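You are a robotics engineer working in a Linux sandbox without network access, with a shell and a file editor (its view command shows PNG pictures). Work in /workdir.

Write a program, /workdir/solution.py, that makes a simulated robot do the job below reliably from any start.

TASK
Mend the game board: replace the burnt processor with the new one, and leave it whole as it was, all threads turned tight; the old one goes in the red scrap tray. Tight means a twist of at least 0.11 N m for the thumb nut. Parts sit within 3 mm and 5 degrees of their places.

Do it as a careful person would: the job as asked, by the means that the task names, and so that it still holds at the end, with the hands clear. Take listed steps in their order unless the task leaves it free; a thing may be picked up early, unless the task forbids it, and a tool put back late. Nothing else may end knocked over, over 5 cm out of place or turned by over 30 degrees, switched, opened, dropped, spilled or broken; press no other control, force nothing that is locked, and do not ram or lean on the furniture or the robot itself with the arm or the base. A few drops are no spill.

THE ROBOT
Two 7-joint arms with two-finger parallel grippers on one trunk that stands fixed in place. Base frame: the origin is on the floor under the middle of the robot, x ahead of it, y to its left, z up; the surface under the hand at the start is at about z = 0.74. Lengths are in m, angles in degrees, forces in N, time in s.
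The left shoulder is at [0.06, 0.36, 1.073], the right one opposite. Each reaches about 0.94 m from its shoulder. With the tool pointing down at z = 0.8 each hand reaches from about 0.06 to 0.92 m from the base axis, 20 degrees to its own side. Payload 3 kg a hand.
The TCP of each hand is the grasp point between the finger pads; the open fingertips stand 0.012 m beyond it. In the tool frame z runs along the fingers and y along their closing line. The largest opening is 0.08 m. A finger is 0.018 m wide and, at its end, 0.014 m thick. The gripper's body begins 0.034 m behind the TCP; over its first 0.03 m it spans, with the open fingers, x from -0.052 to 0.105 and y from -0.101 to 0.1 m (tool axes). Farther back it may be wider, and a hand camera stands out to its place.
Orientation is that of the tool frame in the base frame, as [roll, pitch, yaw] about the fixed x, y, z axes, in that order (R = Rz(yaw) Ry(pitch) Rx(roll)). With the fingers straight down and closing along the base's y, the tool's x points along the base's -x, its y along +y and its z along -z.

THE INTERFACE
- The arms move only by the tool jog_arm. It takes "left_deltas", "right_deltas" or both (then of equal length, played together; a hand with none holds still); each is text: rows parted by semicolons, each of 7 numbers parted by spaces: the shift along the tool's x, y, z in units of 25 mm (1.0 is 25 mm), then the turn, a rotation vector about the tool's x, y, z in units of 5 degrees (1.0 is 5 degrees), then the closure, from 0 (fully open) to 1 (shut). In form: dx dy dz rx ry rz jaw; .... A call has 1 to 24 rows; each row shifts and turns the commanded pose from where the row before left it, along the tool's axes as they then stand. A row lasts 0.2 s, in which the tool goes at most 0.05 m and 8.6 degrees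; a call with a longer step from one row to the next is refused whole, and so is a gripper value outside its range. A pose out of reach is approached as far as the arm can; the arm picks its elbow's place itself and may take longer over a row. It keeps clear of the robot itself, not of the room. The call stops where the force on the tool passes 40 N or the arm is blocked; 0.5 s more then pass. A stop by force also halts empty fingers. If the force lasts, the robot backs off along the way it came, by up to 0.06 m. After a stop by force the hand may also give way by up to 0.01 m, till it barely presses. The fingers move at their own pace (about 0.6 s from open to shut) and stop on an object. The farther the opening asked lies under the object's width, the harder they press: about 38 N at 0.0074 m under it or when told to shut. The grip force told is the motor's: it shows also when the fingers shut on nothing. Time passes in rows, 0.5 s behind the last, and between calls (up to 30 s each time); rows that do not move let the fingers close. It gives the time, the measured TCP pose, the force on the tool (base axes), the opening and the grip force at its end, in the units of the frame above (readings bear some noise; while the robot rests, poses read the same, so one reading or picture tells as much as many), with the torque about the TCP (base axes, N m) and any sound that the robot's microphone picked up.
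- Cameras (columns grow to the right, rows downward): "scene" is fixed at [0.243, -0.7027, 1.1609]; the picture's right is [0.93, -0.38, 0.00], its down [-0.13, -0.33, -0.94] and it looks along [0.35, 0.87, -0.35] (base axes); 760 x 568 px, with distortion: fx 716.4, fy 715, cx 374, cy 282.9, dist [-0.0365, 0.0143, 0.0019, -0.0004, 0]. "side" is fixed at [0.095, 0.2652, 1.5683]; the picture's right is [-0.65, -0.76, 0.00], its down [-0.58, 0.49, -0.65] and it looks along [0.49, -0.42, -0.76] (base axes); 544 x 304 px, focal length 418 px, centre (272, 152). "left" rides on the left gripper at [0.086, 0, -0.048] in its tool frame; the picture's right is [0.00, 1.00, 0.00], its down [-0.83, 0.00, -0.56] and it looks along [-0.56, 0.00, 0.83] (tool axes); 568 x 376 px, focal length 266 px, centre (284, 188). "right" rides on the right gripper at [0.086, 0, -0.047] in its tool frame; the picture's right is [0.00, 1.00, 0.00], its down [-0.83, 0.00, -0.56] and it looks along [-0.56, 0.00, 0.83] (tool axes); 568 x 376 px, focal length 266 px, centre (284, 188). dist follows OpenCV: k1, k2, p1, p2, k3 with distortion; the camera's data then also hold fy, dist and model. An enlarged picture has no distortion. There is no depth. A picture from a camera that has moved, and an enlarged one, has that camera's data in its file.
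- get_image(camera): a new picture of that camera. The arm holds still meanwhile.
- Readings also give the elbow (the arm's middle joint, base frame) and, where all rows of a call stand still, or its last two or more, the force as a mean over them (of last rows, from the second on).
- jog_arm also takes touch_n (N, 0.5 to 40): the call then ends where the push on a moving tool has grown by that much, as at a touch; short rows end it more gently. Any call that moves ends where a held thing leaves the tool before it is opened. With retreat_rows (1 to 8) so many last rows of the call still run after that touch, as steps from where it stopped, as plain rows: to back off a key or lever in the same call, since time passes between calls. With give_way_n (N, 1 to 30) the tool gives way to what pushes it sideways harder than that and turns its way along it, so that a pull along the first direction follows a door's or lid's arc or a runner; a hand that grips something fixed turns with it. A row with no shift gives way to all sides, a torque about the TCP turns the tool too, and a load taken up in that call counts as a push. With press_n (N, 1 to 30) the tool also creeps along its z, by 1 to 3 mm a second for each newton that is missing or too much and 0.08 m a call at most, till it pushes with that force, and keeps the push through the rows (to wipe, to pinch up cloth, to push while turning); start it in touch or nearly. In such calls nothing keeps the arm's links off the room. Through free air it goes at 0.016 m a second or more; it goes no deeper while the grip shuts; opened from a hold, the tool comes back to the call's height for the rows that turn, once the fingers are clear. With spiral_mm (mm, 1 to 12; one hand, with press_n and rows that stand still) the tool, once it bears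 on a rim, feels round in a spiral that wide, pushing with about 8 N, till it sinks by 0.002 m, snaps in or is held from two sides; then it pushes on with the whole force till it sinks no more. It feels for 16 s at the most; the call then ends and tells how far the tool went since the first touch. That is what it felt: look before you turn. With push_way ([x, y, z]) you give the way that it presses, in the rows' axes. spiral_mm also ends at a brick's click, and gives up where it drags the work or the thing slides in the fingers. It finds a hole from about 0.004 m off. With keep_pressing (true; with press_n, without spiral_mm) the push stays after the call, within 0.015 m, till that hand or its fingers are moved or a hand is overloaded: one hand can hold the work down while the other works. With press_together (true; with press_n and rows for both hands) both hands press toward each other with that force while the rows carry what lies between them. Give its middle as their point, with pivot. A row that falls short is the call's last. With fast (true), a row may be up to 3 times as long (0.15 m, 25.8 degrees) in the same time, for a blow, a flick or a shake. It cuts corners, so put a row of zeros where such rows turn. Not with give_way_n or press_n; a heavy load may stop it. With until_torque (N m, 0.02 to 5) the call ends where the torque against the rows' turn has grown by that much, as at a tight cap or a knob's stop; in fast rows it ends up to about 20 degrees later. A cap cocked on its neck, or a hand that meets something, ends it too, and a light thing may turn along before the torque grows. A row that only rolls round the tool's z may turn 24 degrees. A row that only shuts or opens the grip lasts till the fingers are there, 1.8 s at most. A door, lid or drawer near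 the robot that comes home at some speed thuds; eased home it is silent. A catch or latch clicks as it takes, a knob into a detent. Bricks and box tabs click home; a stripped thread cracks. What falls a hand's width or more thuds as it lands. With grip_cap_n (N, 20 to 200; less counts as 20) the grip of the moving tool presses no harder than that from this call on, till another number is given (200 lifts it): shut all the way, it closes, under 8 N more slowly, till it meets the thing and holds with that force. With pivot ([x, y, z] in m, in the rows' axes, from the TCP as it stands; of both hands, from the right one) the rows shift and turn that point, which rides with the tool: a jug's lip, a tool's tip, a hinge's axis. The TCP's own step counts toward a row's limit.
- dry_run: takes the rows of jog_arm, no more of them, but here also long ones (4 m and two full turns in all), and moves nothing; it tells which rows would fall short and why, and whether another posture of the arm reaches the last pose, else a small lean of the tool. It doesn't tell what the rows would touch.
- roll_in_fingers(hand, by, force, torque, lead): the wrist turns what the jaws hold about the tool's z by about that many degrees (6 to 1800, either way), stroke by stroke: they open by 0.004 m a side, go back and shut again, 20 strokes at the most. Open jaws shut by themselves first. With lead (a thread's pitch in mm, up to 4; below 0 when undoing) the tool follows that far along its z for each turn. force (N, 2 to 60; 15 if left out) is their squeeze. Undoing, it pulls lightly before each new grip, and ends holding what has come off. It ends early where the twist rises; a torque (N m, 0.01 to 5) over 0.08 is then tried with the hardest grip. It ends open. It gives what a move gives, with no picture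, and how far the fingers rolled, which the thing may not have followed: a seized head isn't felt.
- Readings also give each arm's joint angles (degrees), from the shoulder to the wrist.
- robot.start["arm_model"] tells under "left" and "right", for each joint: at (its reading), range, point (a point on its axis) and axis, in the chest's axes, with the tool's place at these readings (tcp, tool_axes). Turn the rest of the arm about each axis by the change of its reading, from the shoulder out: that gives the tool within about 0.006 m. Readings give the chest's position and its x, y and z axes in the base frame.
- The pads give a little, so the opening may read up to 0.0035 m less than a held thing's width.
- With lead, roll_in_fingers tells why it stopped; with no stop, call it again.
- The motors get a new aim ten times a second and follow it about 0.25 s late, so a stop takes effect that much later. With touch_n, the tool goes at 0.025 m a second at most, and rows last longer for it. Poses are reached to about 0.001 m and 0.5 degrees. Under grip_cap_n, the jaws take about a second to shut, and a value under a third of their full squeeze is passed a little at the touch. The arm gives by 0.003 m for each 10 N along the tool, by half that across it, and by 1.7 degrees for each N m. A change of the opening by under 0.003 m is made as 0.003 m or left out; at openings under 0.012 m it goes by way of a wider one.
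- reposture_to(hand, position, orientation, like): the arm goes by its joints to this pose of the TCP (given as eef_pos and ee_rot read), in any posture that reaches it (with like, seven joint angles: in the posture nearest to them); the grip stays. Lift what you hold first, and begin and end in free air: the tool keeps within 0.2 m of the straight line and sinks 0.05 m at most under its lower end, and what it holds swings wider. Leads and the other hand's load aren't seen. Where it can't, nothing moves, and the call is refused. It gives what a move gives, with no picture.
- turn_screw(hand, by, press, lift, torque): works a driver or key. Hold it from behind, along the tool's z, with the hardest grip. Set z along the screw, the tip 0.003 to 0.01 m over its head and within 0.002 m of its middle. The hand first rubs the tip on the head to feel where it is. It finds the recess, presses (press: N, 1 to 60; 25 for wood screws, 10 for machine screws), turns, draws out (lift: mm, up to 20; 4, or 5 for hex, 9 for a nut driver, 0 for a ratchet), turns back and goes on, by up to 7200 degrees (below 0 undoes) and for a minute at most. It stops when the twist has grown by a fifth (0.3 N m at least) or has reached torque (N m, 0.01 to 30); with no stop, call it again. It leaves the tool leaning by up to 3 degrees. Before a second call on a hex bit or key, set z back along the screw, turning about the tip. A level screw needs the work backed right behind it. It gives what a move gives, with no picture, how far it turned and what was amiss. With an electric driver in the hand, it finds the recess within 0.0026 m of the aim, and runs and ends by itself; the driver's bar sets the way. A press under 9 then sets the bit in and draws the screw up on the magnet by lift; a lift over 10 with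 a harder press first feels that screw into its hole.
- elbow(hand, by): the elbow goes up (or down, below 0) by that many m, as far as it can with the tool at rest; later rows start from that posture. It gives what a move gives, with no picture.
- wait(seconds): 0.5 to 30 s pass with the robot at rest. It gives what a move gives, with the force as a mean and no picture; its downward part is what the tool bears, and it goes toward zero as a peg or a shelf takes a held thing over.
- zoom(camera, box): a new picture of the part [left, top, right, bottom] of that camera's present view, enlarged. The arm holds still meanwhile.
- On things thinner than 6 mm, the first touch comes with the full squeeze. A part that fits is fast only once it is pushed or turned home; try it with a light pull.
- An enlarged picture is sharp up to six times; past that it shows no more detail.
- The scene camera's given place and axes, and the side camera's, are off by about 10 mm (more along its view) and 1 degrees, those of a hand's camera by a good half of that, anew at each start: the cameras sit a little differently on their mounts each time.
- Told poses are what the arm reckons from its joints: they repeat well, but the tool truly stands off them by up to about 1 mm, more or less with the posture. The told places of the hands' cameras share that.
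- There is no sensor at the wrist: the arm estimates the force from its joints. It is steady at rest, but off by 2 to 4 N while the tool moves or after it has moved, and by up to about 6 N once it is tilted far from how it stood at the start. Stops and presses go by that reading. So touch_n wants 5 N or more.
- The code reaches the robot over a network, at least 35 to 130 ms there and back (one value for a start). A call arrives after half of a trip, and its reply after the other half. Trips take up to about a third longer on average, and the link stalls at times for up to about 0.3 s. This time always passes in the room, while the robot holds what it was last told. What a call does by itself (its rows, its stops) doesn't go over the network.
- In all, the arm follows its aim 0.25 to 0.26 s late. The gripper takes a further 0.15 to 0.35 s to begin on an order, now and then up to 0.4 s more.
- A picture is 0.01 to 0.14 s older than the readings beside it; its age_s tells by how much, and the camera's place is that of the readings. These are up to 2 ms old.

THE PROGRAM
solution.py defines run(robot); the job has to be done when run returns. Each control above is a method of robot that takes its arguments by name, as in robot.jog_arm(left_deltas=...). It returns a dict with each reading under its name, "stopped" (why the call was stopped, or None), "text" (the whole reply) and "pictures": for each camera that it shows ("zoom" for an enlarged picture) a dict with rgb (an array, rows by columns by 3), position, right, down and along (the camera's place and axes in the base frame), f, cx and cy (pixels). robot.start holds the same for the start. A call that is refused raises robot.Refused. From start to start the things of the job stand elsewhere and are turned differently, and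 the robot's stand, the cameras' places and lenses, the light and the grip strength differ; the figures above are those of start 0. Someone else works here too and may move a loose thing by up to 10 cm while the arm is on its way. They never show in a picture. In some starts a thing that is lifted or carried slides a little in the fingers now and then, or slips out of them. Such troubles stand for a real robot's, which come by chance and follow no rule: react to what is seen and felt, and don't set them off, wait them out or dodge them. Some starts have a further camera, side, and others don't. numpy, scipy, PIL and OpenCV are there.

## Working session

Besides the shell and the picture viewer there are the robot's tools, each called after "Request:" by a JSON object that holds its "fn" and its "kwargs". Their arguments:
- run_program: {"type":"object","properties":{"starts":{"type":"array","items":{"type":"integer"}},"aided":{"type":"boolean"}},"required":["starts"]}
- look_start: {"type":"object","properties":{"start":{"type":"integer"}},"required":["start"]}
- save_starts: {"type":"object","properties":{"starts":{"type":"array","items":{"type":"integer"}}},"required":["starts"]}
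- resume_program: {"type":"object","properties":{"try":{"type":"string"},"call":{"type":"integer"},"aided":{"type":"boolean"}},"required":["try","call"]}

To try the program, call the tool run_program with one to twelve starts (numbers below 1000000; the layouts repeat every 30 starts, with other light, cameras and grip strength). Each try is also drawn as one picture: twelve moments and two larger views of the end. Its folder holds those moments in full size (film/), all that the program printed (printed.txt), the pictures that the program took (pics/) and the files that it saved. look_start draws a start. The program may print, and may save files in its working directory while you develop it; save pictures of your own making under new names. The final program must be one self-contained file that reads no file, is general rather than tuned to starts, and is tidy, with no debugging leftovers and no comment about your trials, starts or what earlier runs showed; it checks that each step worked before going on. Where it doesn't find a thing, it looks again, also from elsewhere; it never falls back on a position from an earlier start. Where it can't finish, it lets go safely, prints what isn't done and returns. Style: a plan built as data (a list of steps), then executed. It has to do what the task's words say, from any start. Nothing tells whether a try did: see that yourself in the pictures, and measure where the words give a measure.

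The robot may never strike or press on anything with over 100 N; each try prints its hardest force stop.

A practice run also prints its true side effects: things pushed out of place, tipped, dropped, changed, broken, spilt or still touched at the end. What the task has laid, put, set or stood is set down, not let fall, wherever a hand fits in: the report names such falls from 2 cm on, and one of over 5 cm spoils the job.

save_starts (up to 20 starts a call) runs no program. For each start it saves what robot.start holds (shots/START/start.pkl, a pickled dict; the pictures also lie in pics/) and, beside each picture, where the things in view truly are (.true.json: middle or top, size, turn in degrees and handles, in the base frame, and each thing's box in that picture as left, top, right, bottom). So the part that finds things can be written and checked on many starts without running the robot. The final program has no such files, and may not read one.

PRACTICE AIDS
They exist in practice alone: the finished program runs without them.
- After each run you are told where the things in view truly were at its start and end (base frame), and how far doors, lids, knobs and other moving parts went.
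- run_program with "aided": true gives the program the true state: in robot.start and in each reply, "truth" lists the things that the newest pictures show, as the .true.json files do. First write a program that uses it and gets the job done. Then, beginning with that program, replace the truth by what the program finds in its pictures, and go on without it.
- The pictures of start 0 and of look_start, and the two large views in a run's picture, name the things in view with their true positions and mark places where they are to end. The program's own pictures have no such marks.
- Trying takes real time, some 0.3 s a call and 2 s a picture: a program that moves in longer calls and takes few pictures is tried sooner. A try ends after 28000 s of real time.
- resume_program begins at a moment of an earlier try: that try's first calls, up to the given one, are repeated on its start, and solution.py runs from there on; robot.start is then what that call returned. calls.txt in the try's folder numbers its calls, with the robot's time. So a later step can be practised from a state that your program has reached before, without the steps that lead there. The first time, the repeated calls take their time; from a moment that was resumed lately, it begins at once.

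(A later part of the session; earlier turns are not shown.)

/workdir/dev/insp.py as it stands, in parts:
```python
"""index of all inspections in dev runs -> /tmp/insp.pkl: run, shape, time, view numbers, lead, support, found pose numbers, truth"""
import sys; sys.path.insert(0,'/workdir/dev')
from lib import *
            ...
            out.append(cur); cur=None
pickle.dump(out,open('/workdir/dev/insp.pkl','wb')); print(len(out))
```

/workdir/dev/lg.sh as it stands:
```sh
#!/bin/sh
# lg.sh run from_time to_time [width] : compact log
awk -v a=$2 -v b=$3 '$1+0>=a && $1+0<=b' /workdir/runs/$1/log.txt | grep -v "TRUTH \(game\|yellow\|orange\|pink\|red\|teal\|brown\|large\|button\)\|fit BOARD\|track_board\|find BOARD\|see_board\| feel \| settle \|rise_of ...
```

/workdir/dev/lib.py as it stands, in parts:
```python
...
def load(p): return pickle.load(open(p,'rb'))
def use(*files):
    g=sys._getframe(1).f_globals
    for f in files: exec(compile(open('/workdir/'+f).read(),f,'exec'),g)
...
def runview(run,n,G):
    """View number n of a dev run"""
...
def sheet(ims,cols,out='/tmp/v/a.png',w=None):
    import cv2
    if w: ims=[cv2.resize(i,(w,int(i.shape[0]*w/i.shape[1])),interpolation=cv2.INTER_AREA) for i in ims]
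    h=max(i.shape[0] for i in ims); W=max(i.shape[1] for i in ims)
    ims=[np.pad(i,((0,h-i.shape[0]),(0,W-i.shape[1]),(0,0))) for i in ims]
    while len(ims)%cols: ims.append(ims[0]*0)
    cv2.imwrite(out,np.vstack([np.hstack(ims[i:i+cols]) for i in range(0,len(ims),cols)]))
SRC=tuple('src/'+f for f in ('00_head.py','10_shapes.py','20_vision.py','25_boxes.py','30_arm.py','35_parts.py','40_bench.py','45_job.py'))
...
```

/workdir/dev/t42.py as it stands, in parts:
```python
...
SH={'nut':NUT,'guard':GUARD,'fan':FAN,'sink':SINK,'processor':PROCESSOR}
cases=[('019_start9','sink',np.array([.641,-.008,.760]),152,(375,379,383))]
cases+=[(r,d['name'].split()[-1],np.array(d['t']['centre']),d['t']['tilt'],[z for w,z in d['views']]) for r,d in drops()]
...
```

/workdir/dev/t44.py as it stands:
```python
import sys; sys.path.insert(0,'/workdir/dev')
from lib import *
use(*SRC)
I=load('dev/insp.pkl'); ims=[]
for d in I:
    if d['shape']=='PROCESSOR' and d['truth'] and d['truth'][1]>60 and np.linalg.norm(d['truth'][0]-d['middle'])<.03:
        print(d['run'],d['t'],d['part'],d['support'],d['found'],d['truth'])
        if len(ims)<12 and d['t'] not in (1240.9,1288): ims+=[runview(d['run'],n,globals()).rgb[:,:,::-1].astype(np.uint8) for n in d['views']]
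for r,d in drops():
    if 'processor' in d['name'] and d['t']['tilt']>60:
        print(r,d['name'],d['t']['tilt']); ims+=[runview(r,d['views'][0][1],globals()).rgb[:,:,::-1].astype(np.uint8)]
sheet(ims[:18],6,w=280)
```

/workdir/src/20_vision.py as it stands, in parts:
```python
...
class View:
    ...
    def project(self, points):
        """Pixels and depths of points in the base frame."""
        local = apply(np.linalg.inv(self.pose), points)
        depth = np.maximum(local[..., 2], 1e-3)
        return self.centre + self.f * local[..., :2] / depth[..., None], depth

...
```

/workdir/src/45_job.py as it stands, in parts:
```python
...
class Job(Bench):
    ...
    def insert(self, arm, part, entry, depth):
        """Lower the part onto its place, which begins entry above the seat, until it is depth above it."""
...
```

View /tmp/v/a.png

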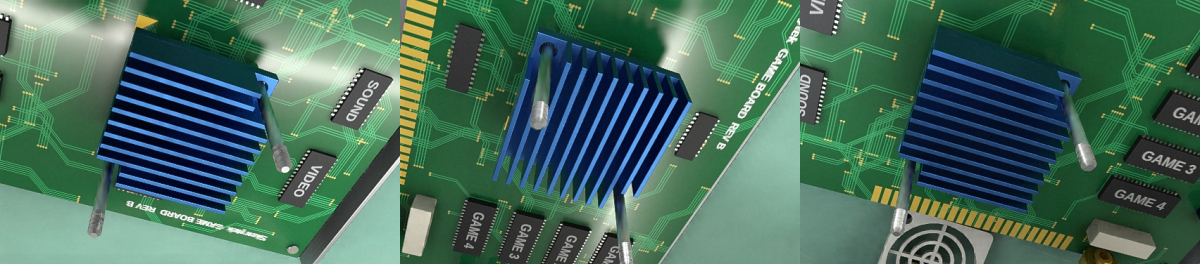

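```bash
cd /workdir; sed -i 's/view(\\d+) \\\[\\\[(\.\*?)\\\]\\\]/view(\\d+) \\[\\[([^\\]]*)\\]\\]/' dev/insp.py; grep -n "guesses" dev/insp.py; python3 dev/insp.py && python3 dev/t44.py
```

```text
17:        m=re.search(r'guesses (\w+) view(\d+) \[\[([^\]]*)\]\]',l)
242
020_start11 1141.8 burnt processor 0.5543 [471.4, -39.1, 762.2, -176.0, 179.8] (array([ 0.47, -0.04,  0.76]), 180.0, -29.0)
020_start11 1219.1 burnt processor 0.5695 [595.7, 204.5, 752.5, -107.6, 180.0] (array([0.59, 0.2 , 0.75]), 180.0, 6.0)
020_start8 1348.4 burnt processor 0.6321 [471.3, -68.4, 748.0, 31.0, 179.1] (array([ 0.47, -0.07,  0.74]), 180.0, 17.0)
020_start8 1507.0 burnt processor 0.6291 [698.1, 167.3, 752.3, -156.7, 179.9] (array([0.7 , 0.17, 0.75]), 180.0, 65.0)
014_start10 burnt processor 171
014_start3 new processor 180
014_start4 new processor 178
014_start5 burnt processor 180
014_start5 new processor 180
```

View /tmp/v/a.png

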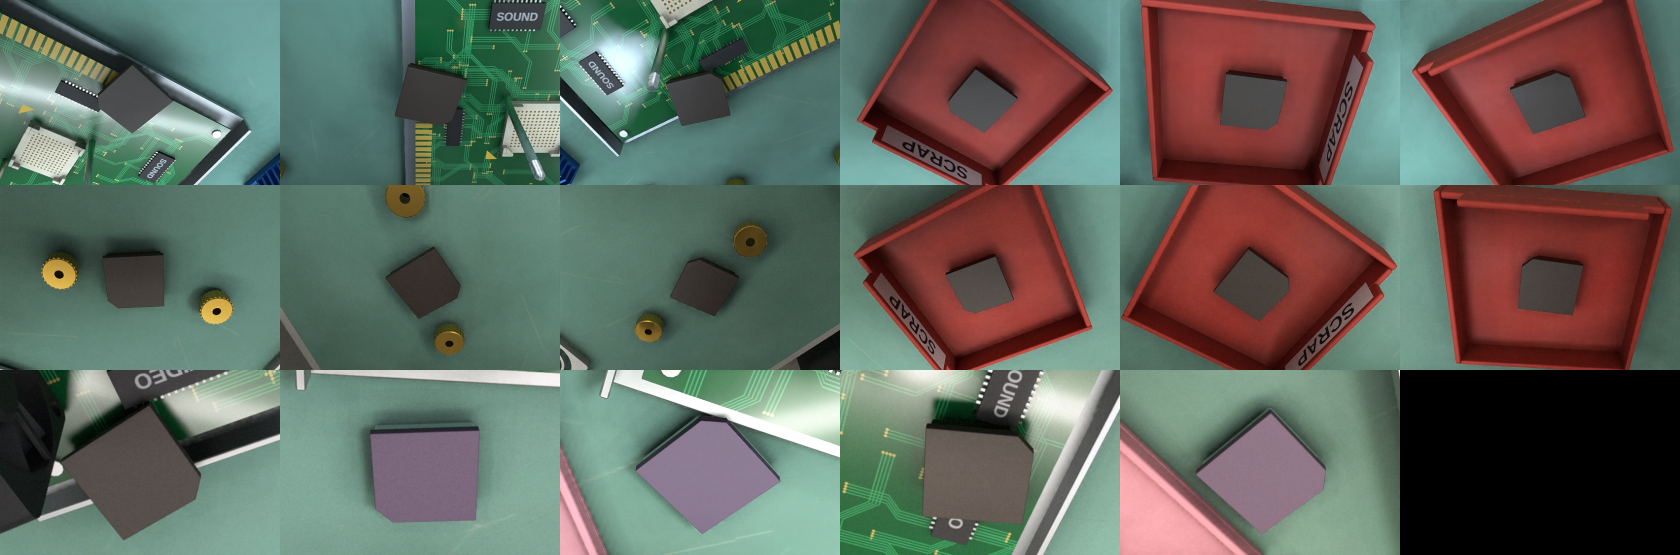

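```bash
cd /workdir; cat > dev/t45.py <<'E'
import sys; sys.path.insert(0,'/workdir/dev')
from lib import *
use(*SRC)
I=load('dev/insp.pkl'); ims=[]
for sh in ('NUT','GUARD','FAN','SINK','PROCESSOR'):
    T=[];F=[]
    for d in I:
        if d['shape']!=sh or d['run']=='019_start9': continue
        near=d['truth'] and np.linalg.norm(d['truth'][0]-d['middle'])<.018+globals()[sh].radius*.3
        (T if near else F).append((d['support'],d['run'][4:].replace('start','s'),int(d['t']),int(d['found'][4]),d['truth'] and d['truth'][1]))
    print(sh,len(T),'true low',[('%.2f'%x[0],*x[1:]) for x in sorted(T)[:7]]); print('   ',len(F),'false high',[('%.2f'%x[0],*x[1:4]) for x in sorted(F)[::-1][:6]])
for run,sh in (('020_start13','GUARD'),('020_start14','SINK')):
    c=[d for d in I if d['run']==run and d['shape']==sh and np.linalg.norm(d['truth'][0]-d['middle'])<.04]
    print(run,[(d['t'],d['support'],d['found'],d['middle']) for d in c[:3]],c and c[0]['truth'])
    if c: ims+=[runview(run,n,globals()).rgb[:,:,::-1].astype(np.uint8) for n in c[0]['views']]
sheet(ims,3,w=450)
E
python3 dev/t45.py; dev/lg.sh 020_start13 1060 1100 150 | grep -v guesses | head -20
```

```text
NUT 58 true low [('0.45', 's20', 204, 90, 90.0), ('0.53', 's8', 158, 0, 0.0), ('0.56', 's13', 384, 89, 90.0), ('0.57', 's20', 640, 90, 90.0), ('0.57', 's14', 277, 90, 90.0), ('0.59', 's13', 574, 90, 90.0), ('0.59', 's14', 491, 0, 0.0)]
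    0 false high []
GUARD 19 true low [('0.59', 's21', 546, 179, 180.0), ('0.61', 's28', 291, 179, 180.0), ('0.62', 's17', 604, 159, 159.0), ('0.64', 's17', 754, 159, 159.0), ('0.65', 's16', 554, 166, 167.0), ('0.66', 's21', 430, 173, 173.0), ('0.66', 's17', 709, 159, 159.0)]
    2 false high [('0.72', 's21', 485, 179), ('0.71', 's17', 829, 179)]
FAN 18 true low [('0.29', 's11', 543, 123, 124.0), ('0.43', 's11', 664, 90, 90.0), ('0.50', 's23', 475, 170, 171.0), ('0.51', 's21', 723, 160, 160.0), ('0.53', 's8', 636, 170, 171.0), ('0.55', 's17', 953, 171, 172.0), ('0.58', 's14', 667, 179, 180.0)]
    1 false high [('0.55', 's23', 569, 179)]
SINK 30 true low [('0.05', 's14', 1081, 146, 90.0), ('0.06', 's14', 1516, 112, 90.0), ('0.07', 's14', 984, 118, 90.0), ('0.19', 's14', 1379, 89, 90.0), ('0.20', 's14', 1817, 89, 90.0), ('0.21', 's14', 1767, 89, 90.0), ('0.21', 's14', 1442, 89, 90.0)]
    4 false high [('0.05', 's14', 1567, 19), ('0.04', 's14', 1243, 17), ('0.04', 's14', 1662, 25), ('0.03', 's14', 1589, 61)]
PROCESSOR 18 true low [('0.55', 's11', 1141, 179, 180.0), ('0.57', 's11', 1219, 180, 180.0), ('0.63', 's8', 1507, 179, 180.0), ('0.63', 's8', 1348, 179, 180.0), ('0.81', 's12', 1323, 0, 0.0), ('0.83', 's28', 615, 21, 22.0), ('0.84', 's21', 1090, 14, 14.0)]
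    27 false high [('0.50', 's11', 1096, 179), ('0.41', 's8', 1197, 169), ('0.40', 's8', 1030, 178), ('0.38', 's16', 1133, 178), ('0.38', 's8', 1289, 170), ('0.37', 's16', 1568, 177)]
020_start13 [] []
020_start14 [(870.7, 0.2156, [525.3, 30.7, 779.0, -174.7, 89.8], array([0.52, 0.03, 0.78])), (956.1, 0.2132, [525.2, 30.7, 779.1, -174.5, 89.7], array([0.52, 0.03, 0.79])), (984.5, 0.0657, [512.7, 8.5, 762.1, 177.2, 118.9], array([0.5 , 0.02, 0.76]))] (array([0.52, 0.03, 0.78]), 90.0, 5.0)
1083.5  648  . r n7  -> [742.8, -46.0, 869.6] w12.0 g0 F[0.6, 0.2, 0.6] j7 54 STOP stopped in row 7 (right hand): the force on the tool passed its lim
1083.5  648  !! inspect Trouble the right arm was stopped on its way
1083.5  648  !! trace Trouble the right arm was stopped on its way
1083.5  648  !! locate Trouble the right arm was stopped on its way
1083.5  648 !! bring Trouble the right arm was stopped on its way
1083.5  648 recover 
1083.5  648 bring fan guard mat
1083.5  648  locate right <fan guard loose>
1083.5  648  trace right <fan guard loose>
1084.3  649  . r n1  -> [742.0, -45.6, 874.8] w12.0 g0 F[0.0, 0.7, -0.4] j7 54 
1086.2  650  . r n7  -> [569.0, 11.1, 875.8] w12.0 g0 F[0.2, 1.6, -2.9] j7 58 
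1087.0  651  . r n1  -> [569.2, 11.0, 875.7] w12.0 g0 F[0.1, 1.6, -3.0] j7 58 
1087.0  652  board (569.6 11.7 740.3 y-21.4 t0.0)
1088.8  653  . r n3  -> [569.6, 12.2, 950.4] w12.0 g0 F[2.7, 1.9, -1.7] j7 58 
1090.8  654  . r n6  -> [467.3, -16.6, 950.9] w12.0 g0 F[0.3, 1.1, -0.6] j7 33 
1091.6  655  . r n1  -> [467.6, -16.5, 950.9] w12.0 g0 F[0.4, 1.1, -0.7] j7 33 
```

View /tmp/v/a.png

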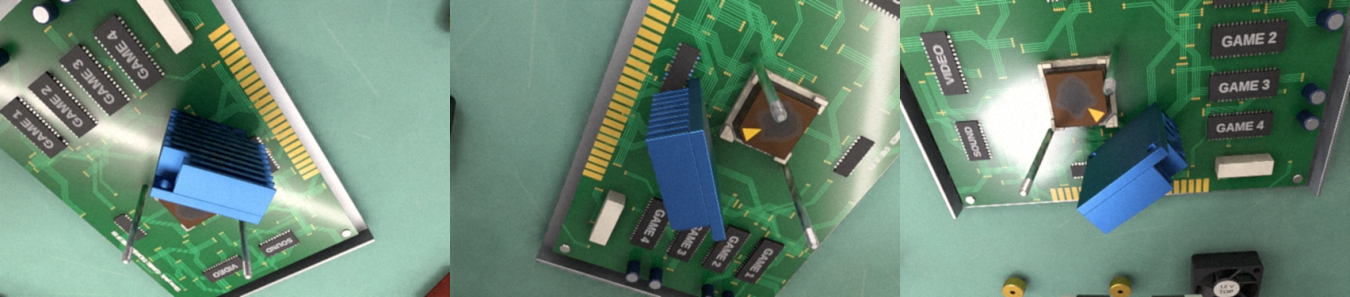

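```bash
cd /workdir; grep "TRUTH fan guard" runs/020_start13/log.txt | tail -2; dev/lg.sh 020_start13 692 1085 330 | grep "guesses GUARD view[0-9]* \[\[0.5[0-9]* *-\?0.0[0-3]\|inspect right\|agreed" | sed 's/\[\[\(0.[0-9]* *-\?0.[0-9]*\).*=> \[\[/\1 => /; s/\] \[.*//; s/agreed.*=>/agreed/' | cut -c1-120 | head -30; tail -32 runs/020_start13/log.txt | head -12 | cut -c1-200
```

```text
 510.5  334               TRUTH fan guard1 [570, 12, 803] yaw -21 tilt 0
 709.5  478               TRUTH fan guard1 [526, -7, 779] yaw -13 tilt 90
 714.2  486  guesses GUARD view486 0.539 0.035 => 0.0000 (535.4 42.1 766.9 y88.2 t3.7)
 714.2  494  guesses GUARD view494 0.591 0.035 => 0.0000 (567.2 10.8 809.8 y160.9 t74.6)
 768.9  508  guesses GUARD view508 0.531 0.038 => 0.0451 (569.5 9.2 804.4 y-119.7 t178.1)
 768.9  516  guesses GUARD view516 0.583 0.038 => 0.0799 (569.6 9.2 804.5 y-115.8 t178.0)
 819.5  530  guesses GUARD view530 0.529 0.032 => 0.0000 (545.7 5.8 785.5 y162.3 t38.6)
 819.5  538  guesses GUARD view538 0.581 0.032 => 0.0000 (578.0 0.3 763.3 y121.5 t46.1)
1037.3  647  inspect right <fan guard loose> (763.7 -53.2 750.0 y158.9 t89.7)
  File "solution.py", line 1719, in g
    r = f(*a, **k)
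  File "solution.py", line 1205, in trace
    pose = self.inspect(arm, part, lead)
  File "solution.py", line 1719, in g
    r = f(*a, **k)
  File "solution.py", line 1246, in inspect
    support, pose = agreed(shape, poses, views)
                    ~~~~~~^^^^^^^^^^^^^^^^^^^^^
  File "solution.py", line 1719, in g
    r = f(*a, **k)
  File "solution.py", line 531, in agreed
```

```bash
cd /workdir; dev/lg.sh 020_start13 692 1085 330 | grep "guesses GUARD\|\. r" | sed 's/\[\[\(0.[0-9]* *-\?0.[0-9]*\).*=> \[\[/\1 => /; s/\] \[.*//; s/ w12.*j7/ j7/; s/guesses GUARD //' | awk '{$1="";$2="";print}' | cut -c1-75 | grep -v "n1 " | head -75 | paste - - ; cat > dev/t46.py <<'E'
import sys; sys.path.insert(0,'/workdir/dev')
from lib import *
use(*SRC)
V=load('runs/020_start13/views.pkl'); ims=[]
for d in V:
    if d['n']>470 and abs(d['f']-266)<10 and len(ims)<6:
        v=runview('020_start13',d['n'],globals()); p,_=v.project(np.array([.526,-.007,.779])); x,y=p.astype(int); print(d['n'],p)
        im=np.pad(v.rgb[:,:,::-1].astype(np.uint8),((80,80),(80,80),(0,0)))[y:y+160,x:x+160]
        if im.shape[:2]==(160,160): ims.append(im)
sheet(ims,6,w=260)
E
python3 dev/t46.py
```

```text
  . r n20 -> [569.1, 12.0, 876.9] j7 62	  . r n3 -> [568.9, 12.2, 951.7] j7 61
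  . r n6 -> [467.3, -17.5, 952.1] j7 34	  view483 [[ 0.513 -0.01 0.75
  view484 0.487 0.035 => 0.0000 (519.4 43.7 744.6 y124.9 t44.6)	  view485 [[ 0.487 -0.056 0.75
  view486 0.539 0.035 => 0.0000 (535.4 42.1 766.9 y88.2 t3.7)	  view487 [[ 0.539 -0.056 0.75
  view488 [[ 0.461 -0.01 0.75	  view489 [[ 0.565 -0.01 0.75
  view490 0.513 0.08 => 0.0000 (541.4 81.0 755.4 y155.7 t60.0)	  view491 [[ 0.513 -0.101 0.75
  view492 [[0.435 0.035 0.75	  view493 [[ 0.435 -0.056 0.75
  view494 0.591 0.035 => 0.0000 (567.2 10.8 809.8 y160.9 t74.6)	  view495 [[ 0.591 -0.056 0.75
  view496 0.461 0.08 => 0.0000 (478.4 54.3 757.4 y76.7 t39.8)]] cpu1.3	  view497 [[ 0.461 -0.101 0.75
  view498 0.565 0.08 => 0.0000 (540.0 62.6 772.9 y7.7 t62.3)	  view499 [[ 0.565 -0.101 0.75
  view500 [[ 0.409 -0.01 0.75	  view501 [[ 0.617 -0.01 0.75
  . r n9 -> [531.9, -43.1, 952.1] j7 -89	  view505 [[ 0.505 -0.007 0.75
  view506 0.478 0.038 => 0.0000 (510.3 -4.8 824.7 y77.2 t24.7)	  view507 [[ 0.478 -0.052 0.75
  view508 0.531 0.038 => 0.0451 (569.5 9.2 804.4 y-119.7 t178.1)	  view509 [[ 0.531 -0.052 0.75
  view510 [[ 0.452 -0.007 0.75	  view511 [[ 0.557 -0.007 0.75
  view512 0.505 0.084 => 0.0000 (550.7 16.5 818.7 y108.6 t40.3)	  view513 [[ 0.505 -0.097 0.75
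  view514 0.426 0.038 => 0.0000 (464.8 12.3 773.1 y89.1 t23.2)	  view515 [[ 0.426 -0.052 0.75
  view516 0.583 0.038 => 0.0799 (569.6 9.2 804.5 y-115.8 t178.0)	  view517 [[ 0.583 -0.052 0.75
  view518 [[0.452 0.084 0.75	  view519 [[ 0.452 -0.097 0.75
  view520 0.557 0.084 => 0.0000 (572.1 62.0 750.0 y5.4 t40.9)	  view521 [[ 0.557 -0.097 0.75
  view522 [[ 0.4 -0.007 0.75	  view523 [[ 0.609 -0.007 0.75
  . r n6 -> [542.0, 7.3, 952.0] j7 -161	  view527 [[ 0.503 -0.013 0.75
  view528 0.477 0.032 => 0.0000 (514.0 16.3 826.8 y89.4 t33.3)	  view529 [[ 0.477 -0.059 0.75
  view530 0.529 0.032 => 0.0000 (545.7 5.8 785.5 y162.3 t38.6)	  view531 [[ 0.529 -0.059 0.75
  view532 [[ 0.451 -0.013 0.75	  view533 [[ 0.555 -0.013 0.75
  view534 0.503 0.077 => 0.0000 (563.6 65.5 816.4 y67.2 t59.6)	  view535 [[ 0.503 -0.104 0.75
  view536 0.425 0.032 => 0.0000 (471.4 49.1 772.2 y101.2 t24.3)	  view537 [[ 0.425 -0.059 0.75
  view538 0.581 0.032 => 0.0000 (578.0 0.3 763.3 y121.5 t46.1)	  view539 [[ 0.581 -0.059 0.75
  view540 0.451 0.077 => 0.0000 (498.5 69.0 771.7 y71.4 t63.6)	  view541 [[ 0.451 -0.104 0.75
  view542 0.555 0.077 => 0.0000 (557.8 80.9 770.0 y70.8 t16.0)	  view543 [[ 0.555 -0.104 0.75
  view544 [[ 0.399 -0.013 0.75	  view545 [[ 0.607 -0.013 0.75
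  . r n16 -> [374.7, 135.2, 951.9] j7 36	  view549 [[0.391 0.111 0.75
  view550 0.444 0.111 => 0.0000 (447.0 82.7 769.9 y30.3 t38.8)	  view551 0.417 0.065 => 0.0000 (440.6 68.0 768.7 y172.7 t70.5)
  view552 [[0.339 0.111 0.75	  view553 0.496 0.111 => 0.0000 (519.4 89.8 753.5 y89.4 t64.3)
  view554 [[0.365 0.065 0.75	  view555 0.47 0.065 => 0.0000 (486.1 42.9 751.6 y81.3 t59.0)
  view556 [[0.313 0.156 0.75	  view557 0.522 0.156 => 0.0000 (487.4 158.1 773.8 y94.7 t65.5)
  . r n11 -> [372.9, -175.4, 951.2] j7 30	  view561 [[ 0.444 -0.131 0.75
  view562 [[ 0.418 -0.086 0.75	
478 [214.42 119.92]
482 [282.47 186.92]
504 [259.78 161.93]
526 [285.83 151.24]
548 [ 84.43 198.71]
560 [431.46 252.56]
```

View /tmp/v/a.png

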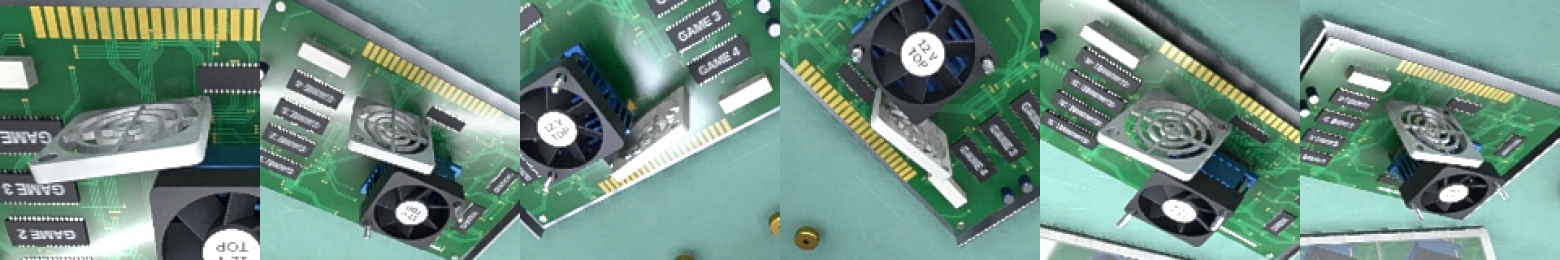

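```bash
cd /workdir; cat build.sh; wc -l src/*.py; cat src/00_head.py src/10_shapes.py
```

```text
#!/bin/sh
# build.sh [dev]
cd /workdir
if [ "$1" = dev ]; then cat src/*.py dev/spy.py $2 > solution.py; else cat src/*.py > solution.py; fi
python3 -m py_compile solution.py && wc -l solution.py
   92 src/00_head.py
  183 src/10_shapes.py
  289 src/20_vision.py
   52 src/25_boxes.py
  222 src/30_arm.py
  117 src/35_parts.py
  292 src/40_bench.py
  342 src/45_job.py
   57 src/50_plan.py
 1646 total
"""Replace the burnt processor of the game board and put the cooler back on.

The hand cameras find every part by fitting a model of its edges.  PLAN, near
the end of the file, lists the steps of the job; run() carries them out.
"""
import copy
import heapq
import itertools
import math
from dataclasses import dataclass, field

import cv2
import numpy as np
from scipy import fft
from scipy.spatial.transform import Rotation

MM = 0.001
TABLE_Z = 0.74
UP = np.array([0.0, 0.0, 1.0])


class Trouble(Exception):
    """A step did not work out."""


# --------------------------------------------------------------------------
# Poses: 4 x 4 matrices, in metres
# --------------------------------------------------------------------------

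def pose_at(x=0.0, y=0.0, z=0.0, yaw=0.0):
    c, s = math.cos(math.radians(yaw)), math.sin(math.radians(yaw))
    return np.array([[c, -s, 0, x], [s, c, 0, y], [0, 0, 1, z], [0, 0, 0, 1.0]])


def pose_of(shift, turn):
    """The pose made of a shift and a rotation vector."""
    pose = np.eye(4)
    pose[:3, :3] = Rotation.from_rotvec(turn).as_matrix()
    pose[:3, 3] = shift
    return pose


def twist_of(pose):
    """Shift and rotation vector of a pose, as six numbers."""
    return np.r_[pose[:3, 3], Rotation.from_matrix(pose[:3, :3]).as_rotvec()]


def between(first, second):
    """The second pose in the frame of the first."""
    return np.linalg.inv(first) @ second


def apply(pose, points):
    return np.asarray(points, float) @ pose[:3, :3].T + pose[:3, 3]


def unit(vectors):
    return vectors / (np.linalg.norm(vectors, axis=-1, keepdims=True) + 1e-12)


def pitched(degrees):
    return pose_of(0, (0, math.radians(degrees), 0))


def raised(pose, height):
    return pose_at(z=height) @ pose


def at_height(pose, z):
    return raised(pose, z - pose[2, 3])


def yaw_of(pose):
    return math.degrees(math.atan2(pose[1, 0] - pose[0, 1], pose[0, 0] + pose[1, 1]))


def tilt_of(pose):
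    return math.degrees(math.acos(min(1.0, max(-1.0, pose[2, 2]))))


def upright(pose):
    return pose_at(*pose[:3, 3], yaw_of(pose))


def wrapped(angle, period=360.0):
    return (angle + period / 2) % period - period / 2


def apart(first, second):
    """Level distance between two poses."""
    return math.hypot(*(first[:2, 3] - second[:2, 3]))



# --------------------------------------------------------------------------
# Models of the parts, in millimetres, with z = 0 at the foot.  An edge point
# is its place, the normals of the two faces that meet there, its tone and
# when it shows.
# --------------------------------------------------------------------------

# Tones: what the inside of an edge has more of than the outside.
LIGHT = np.array([0.58, 0.58, 0.58])
DARK = -LIGHT
GOLD = np.array([0.62, 0.15, -0.77])
BLUE = np.array([-0.41, -0.41, 0.82])
PALE_BLUE = np.array([0.10, 0.45, 0.89])
RED = np.array([0.72, -0.56, -0.41])
GREEN = np.array([-0.55, 0.80, -0.25])
GREY = -GREEN
ANY = np.zeros(3)

# An edge shows when the camera sees its first face alone, its second face alone, or both.
FIRST, SECOND, BOTH = 1, 2, 4


def square(dx, dy, x=0.0, y=0.0):
    return [(x + i * dx / 2, y + j * dy / 2) for i, j in ((-1, -1), (1, -1), (1, 1), (-1, 1))]


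def cut_square(half, cut):
    return [(cut - half, -half), (half, -half), (half, half), (-half, half), (-half, cut - half)]


def ring(radius, gap, x=0.0, y=0.0):
    count = 4 * max(3, round(math.pi * radius / gap / 2))
    radius /= math.cos(math.pi / count)
    return [(x + radius * math.cos(a), y + radius * math.sin(a)) for a in np.arange(count) * 2 * math.pi / count]


def outward(start, end):
    run = np.subtract(end, start)
    return np.array([run[1], -run[0], 0]) / np.linalg.norm(run)


def spread(start, end, gap):
    count = max(1, round(math.dist(start, end) / gap))
    return [np.add(start, np.subtract(end, start) * (i + 0.5) / count) for i in range(count)]


def line(start, end, z, tone, gap, when=FIRST | BOTH):
    """An edge of a face that looks up, with the inside on its left."""
    return [(*point, z, 0, 0, 1, *outward(start, end), *tone, when) for point in spread(start, end, gap)]


def outline(corners, z, tone, gap=3, when=FIRST | BOTH):
    return [point for start, end in zip(corners, corners[1:] + corners[:1])
            for point in line(start, end, z, tone, gap, when)]


def underside(edges):
    return [(*point[:5], -1, *point[6:]) for point in edges]


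def sides(corners, foot, top, tone, gap=3):
    """The silhouette that the upright faces of a prism make."""
    edges = outline(corners, top, tone, gap, SECOND) + underside(outline(corners, foot, tone, gap, SECOND))
    for i, corner in enumerate(corners):
        faces = (*outward(corners[i - 1], corner), *outward(corner, corners[(i + 1) % len(corners)]))
        edges += [(*corner, *z, *faces, *tone, FIRST | SECOND) for z in spread([foot], [top], gap)]
    return edges


def block(corners, foot, top, tone, gap):
    """The silhouette of a block of one colour."""
    faces = outline(corners, top, tone, gap, FIRST) + underside(outline(corners, foot, tone, gap, FIRST))
    return faces + sides(corners, foot, top, tone, gap)


class Shape:
    """Edge points of a thing.  Its face, at that height, is searched for on a grid of cells."""

    def __init__(self, edges, face, cell, period, fine=()):
        self.fine = np.arange(len(edges) + len(fine)) >= len(edges)
        edges = np.array([*edges, *fine], float)
        self.points, self.first, self.second = edges[:, :3] * MM, edges[:, 3:6], edges[:, 6:9]
        self.tones, self.when = edges[:, 9:12], edges[:, 12].astype(int)
        self.tangents = np.cross(self.first, self.second)
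        self.radius = np.hypot(*self.points[:, :2].T).max()
        self.height = self.points[:, 2].max()
        self.face, self.cell, self.period = face * MM, cell * MM, period
        self.usual = self.seen_from((-0.1, -0.03, 0.2), np.eye(4))[2].sum()

    def seen_from(self, eye, pose):
        """The edge points that show, a short step along each with the inside on its left, and their worth."""
        sight = unit(apply(np.linalg.inv(pose), eye) - self.points)
        first, second = ((normals * sight).sum(1) for normals in (self.first, self.second))
        shown = np.flatnonzero(self.when & np.array([0, FIRST, SECOND, BOTH])[(first > 0) + 2 * (second > 0)])
        steps = np.where(first[:, None] > 0, MM, -MM) * self.tangents @ pose[:3, :3].T
        worth = np.clip(np.where(first > 0, first, second) / 0.6, 0.1, 1) * ~self.fine
        return shown, steps[shown], worth[shown]

    def middle(self, pose):
        return apply(pose, (0, 0, self.height / 2))


STUDS = ((-20, 20), (20, -20))
FRAME = [(x + 3.5 * math.cos(a), y + 3.5 * math.sin(a))
         for i, (x, y) in enumerate(square(43, 43)) for a in np.radians(180 + 90 * i + np.array([0, 45, 90]))]


def stud_holes(z):
    return [point for x, y in STUDS for point in outline(ring(2.75, 1, x, y), z, DARK)]


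def board_edges():
    edges = outline(square(135.8, 212.3, 0, -20), 14, GREEN, 4) + outline(square(9.7, 96.1, -63.2, -19.4), 14, GOLD, 2.2)
    chips = [(15.2, 34.4, x, -82.2) for x in (-24, -2, 20, 42)]
    chips += [(23.6, 14.3, -22, 64), (29.6, 14.3, 20, 64), (10.4, 25.6, -46, 0), (10.4, 21.6, 48, -2)]
    for chip in chips:
        edges += outline(square(*chip), 15.2, GREY)
    for x, y in square(124, 200, 0, -20):
        edges += outline(ring(2.65, 1.5, x, y), 15.5, LIGHT)
    return edges + block(square(9, 30, -48, -86), 14, 23, LIGHT, 3)


def connector_edges():
    return [point for y in -66.22 + 4.46 * np.arange(22)
            for point in line((-67, y - 1.2), (-59, y - 1.2), 14, GOLD, 4)
            + line((-59, y + 1.2), (-67, y + 1.2), 14, GOLD, 4)]


def guard_edges():
    def face(z, rings_z):
        rings = outline(ring(22.5, 2), z, DARK)
        for outer, inner in ((17.65, 15.8), (11.7, 9.85), (5.7, 3.85)):
            rings += outline(ring(outer, 2), rings_z, LIGHT) + outline(ring(inner, 2), rings_z, DARK)
        rings = [point for point in rings if min(map(abs, point[:2])) > 1.6]
        return outline(FRAME, z, LIGHT, 2) + rings + stud_holes(z)

    return face(6, 6) + underside(face(0, 4.5))


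def fan_edges():
    top = outline(FRAME, 15, ANY, 2) + outline(ring(23.4, 2), 15, DARK) + outline(ring(9.55, 0.5), 14.5, 0.2 * LIGHT)
    below = outline(FRAME, 0, ANY, 2) + outline(ring(23.4, 2), 0, ANY) + outline(ring(8.6, 1.5), 0, ANY)
    return top + stud_holes(15) + underside(below + stud_holes(0)) + sides(FRAME, 0, 15, DARK, 2)


def sink_edges():
    plate = square(50, 50)
    edges = underside(outline(plate, 0, ANY, 4, SECOND | BOTH) + outline(plate, 0, BLUE, 1.2, FIRST) + stud_holes(0))
    for i in range(11):
        x, low, high = 4.85 * (i - 5), -16 if i > 8 else -25, 16 if i < 2 else 25
        edges += line((x + 0.75, low), (x + 0.75, high), 20, PALE_BLUE if i < 10 else ANY, 5)
        edges += line((x - 0.75, high), (x - 0.75, low), 20, PALE_BLUE if i > 0 else ANY, 5)
        edges += 4 * line((x - 0.5, low), (x + 0.5, low), 20, ANY, 1)
        edges += 4 * line((x + 0.5, high), (x - 0.5, high), 20, ANY, 1)
    fins = [(-25, -25), (15.3, -25), (25, -16), (25, 25), (-15.3, 25), (-25, 16)]
    return edges + [point for point in sides(fins, 0, 20, ANY) if point[2] > 0]


def processor_edges():
    lid, base = cut_square(13.5, 5.7), cut_square(15, 6.2)
    return (outline(lid, 8, ANY, 1.5) + outline([(-12, -7.4), (-7.4, -12), (-4.2, -4.2)], 8, GOLD, 0.6)
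            + underside(outline(base, 0, DARK, 4, SECOND) + outline(base, 0, ANY, 1.5)) + outline(lid, 8, ANY, 4, SECOND))


def nut_edges():
    collar = outline(ring(2.3, 0.4), 0, DARK) + outline(ring(4.2, 1), 0, ANY)
    return outline(ring(2.3, 0.4), 11, DARK) + block(ring(8.6, 1.2), 3, 10.6, GOLD, 1.2) + underside(collar)


def tray_edges():
    walls = [point for point in block(square(96, 100), 0, 16, RED, 4)
             if point[0] < 47.9 or abs(point[1]) > 36 or point[2] < 16]
    return walls + line((48, -35), (48, 35), 30, RED, 4, FIRST)


BOARD = Shape(board_edges(), 15, 2.5, 360, connector_edges())
GUARD = Shape(guard_edges(), 6, 1, 180)
FAN = Shape(fan_edges(), 15, 1, 180)
SINK = Shape(sink_edges(), 20, 1, 180)
PROCESSOR = Shape(processor_edges(), 8, 0.8, 360)
NUT = Shape(nut_edges(), 11, 0.7, 0)
TRAY = Shape(tray_edges(), 8, 3, 360)
```

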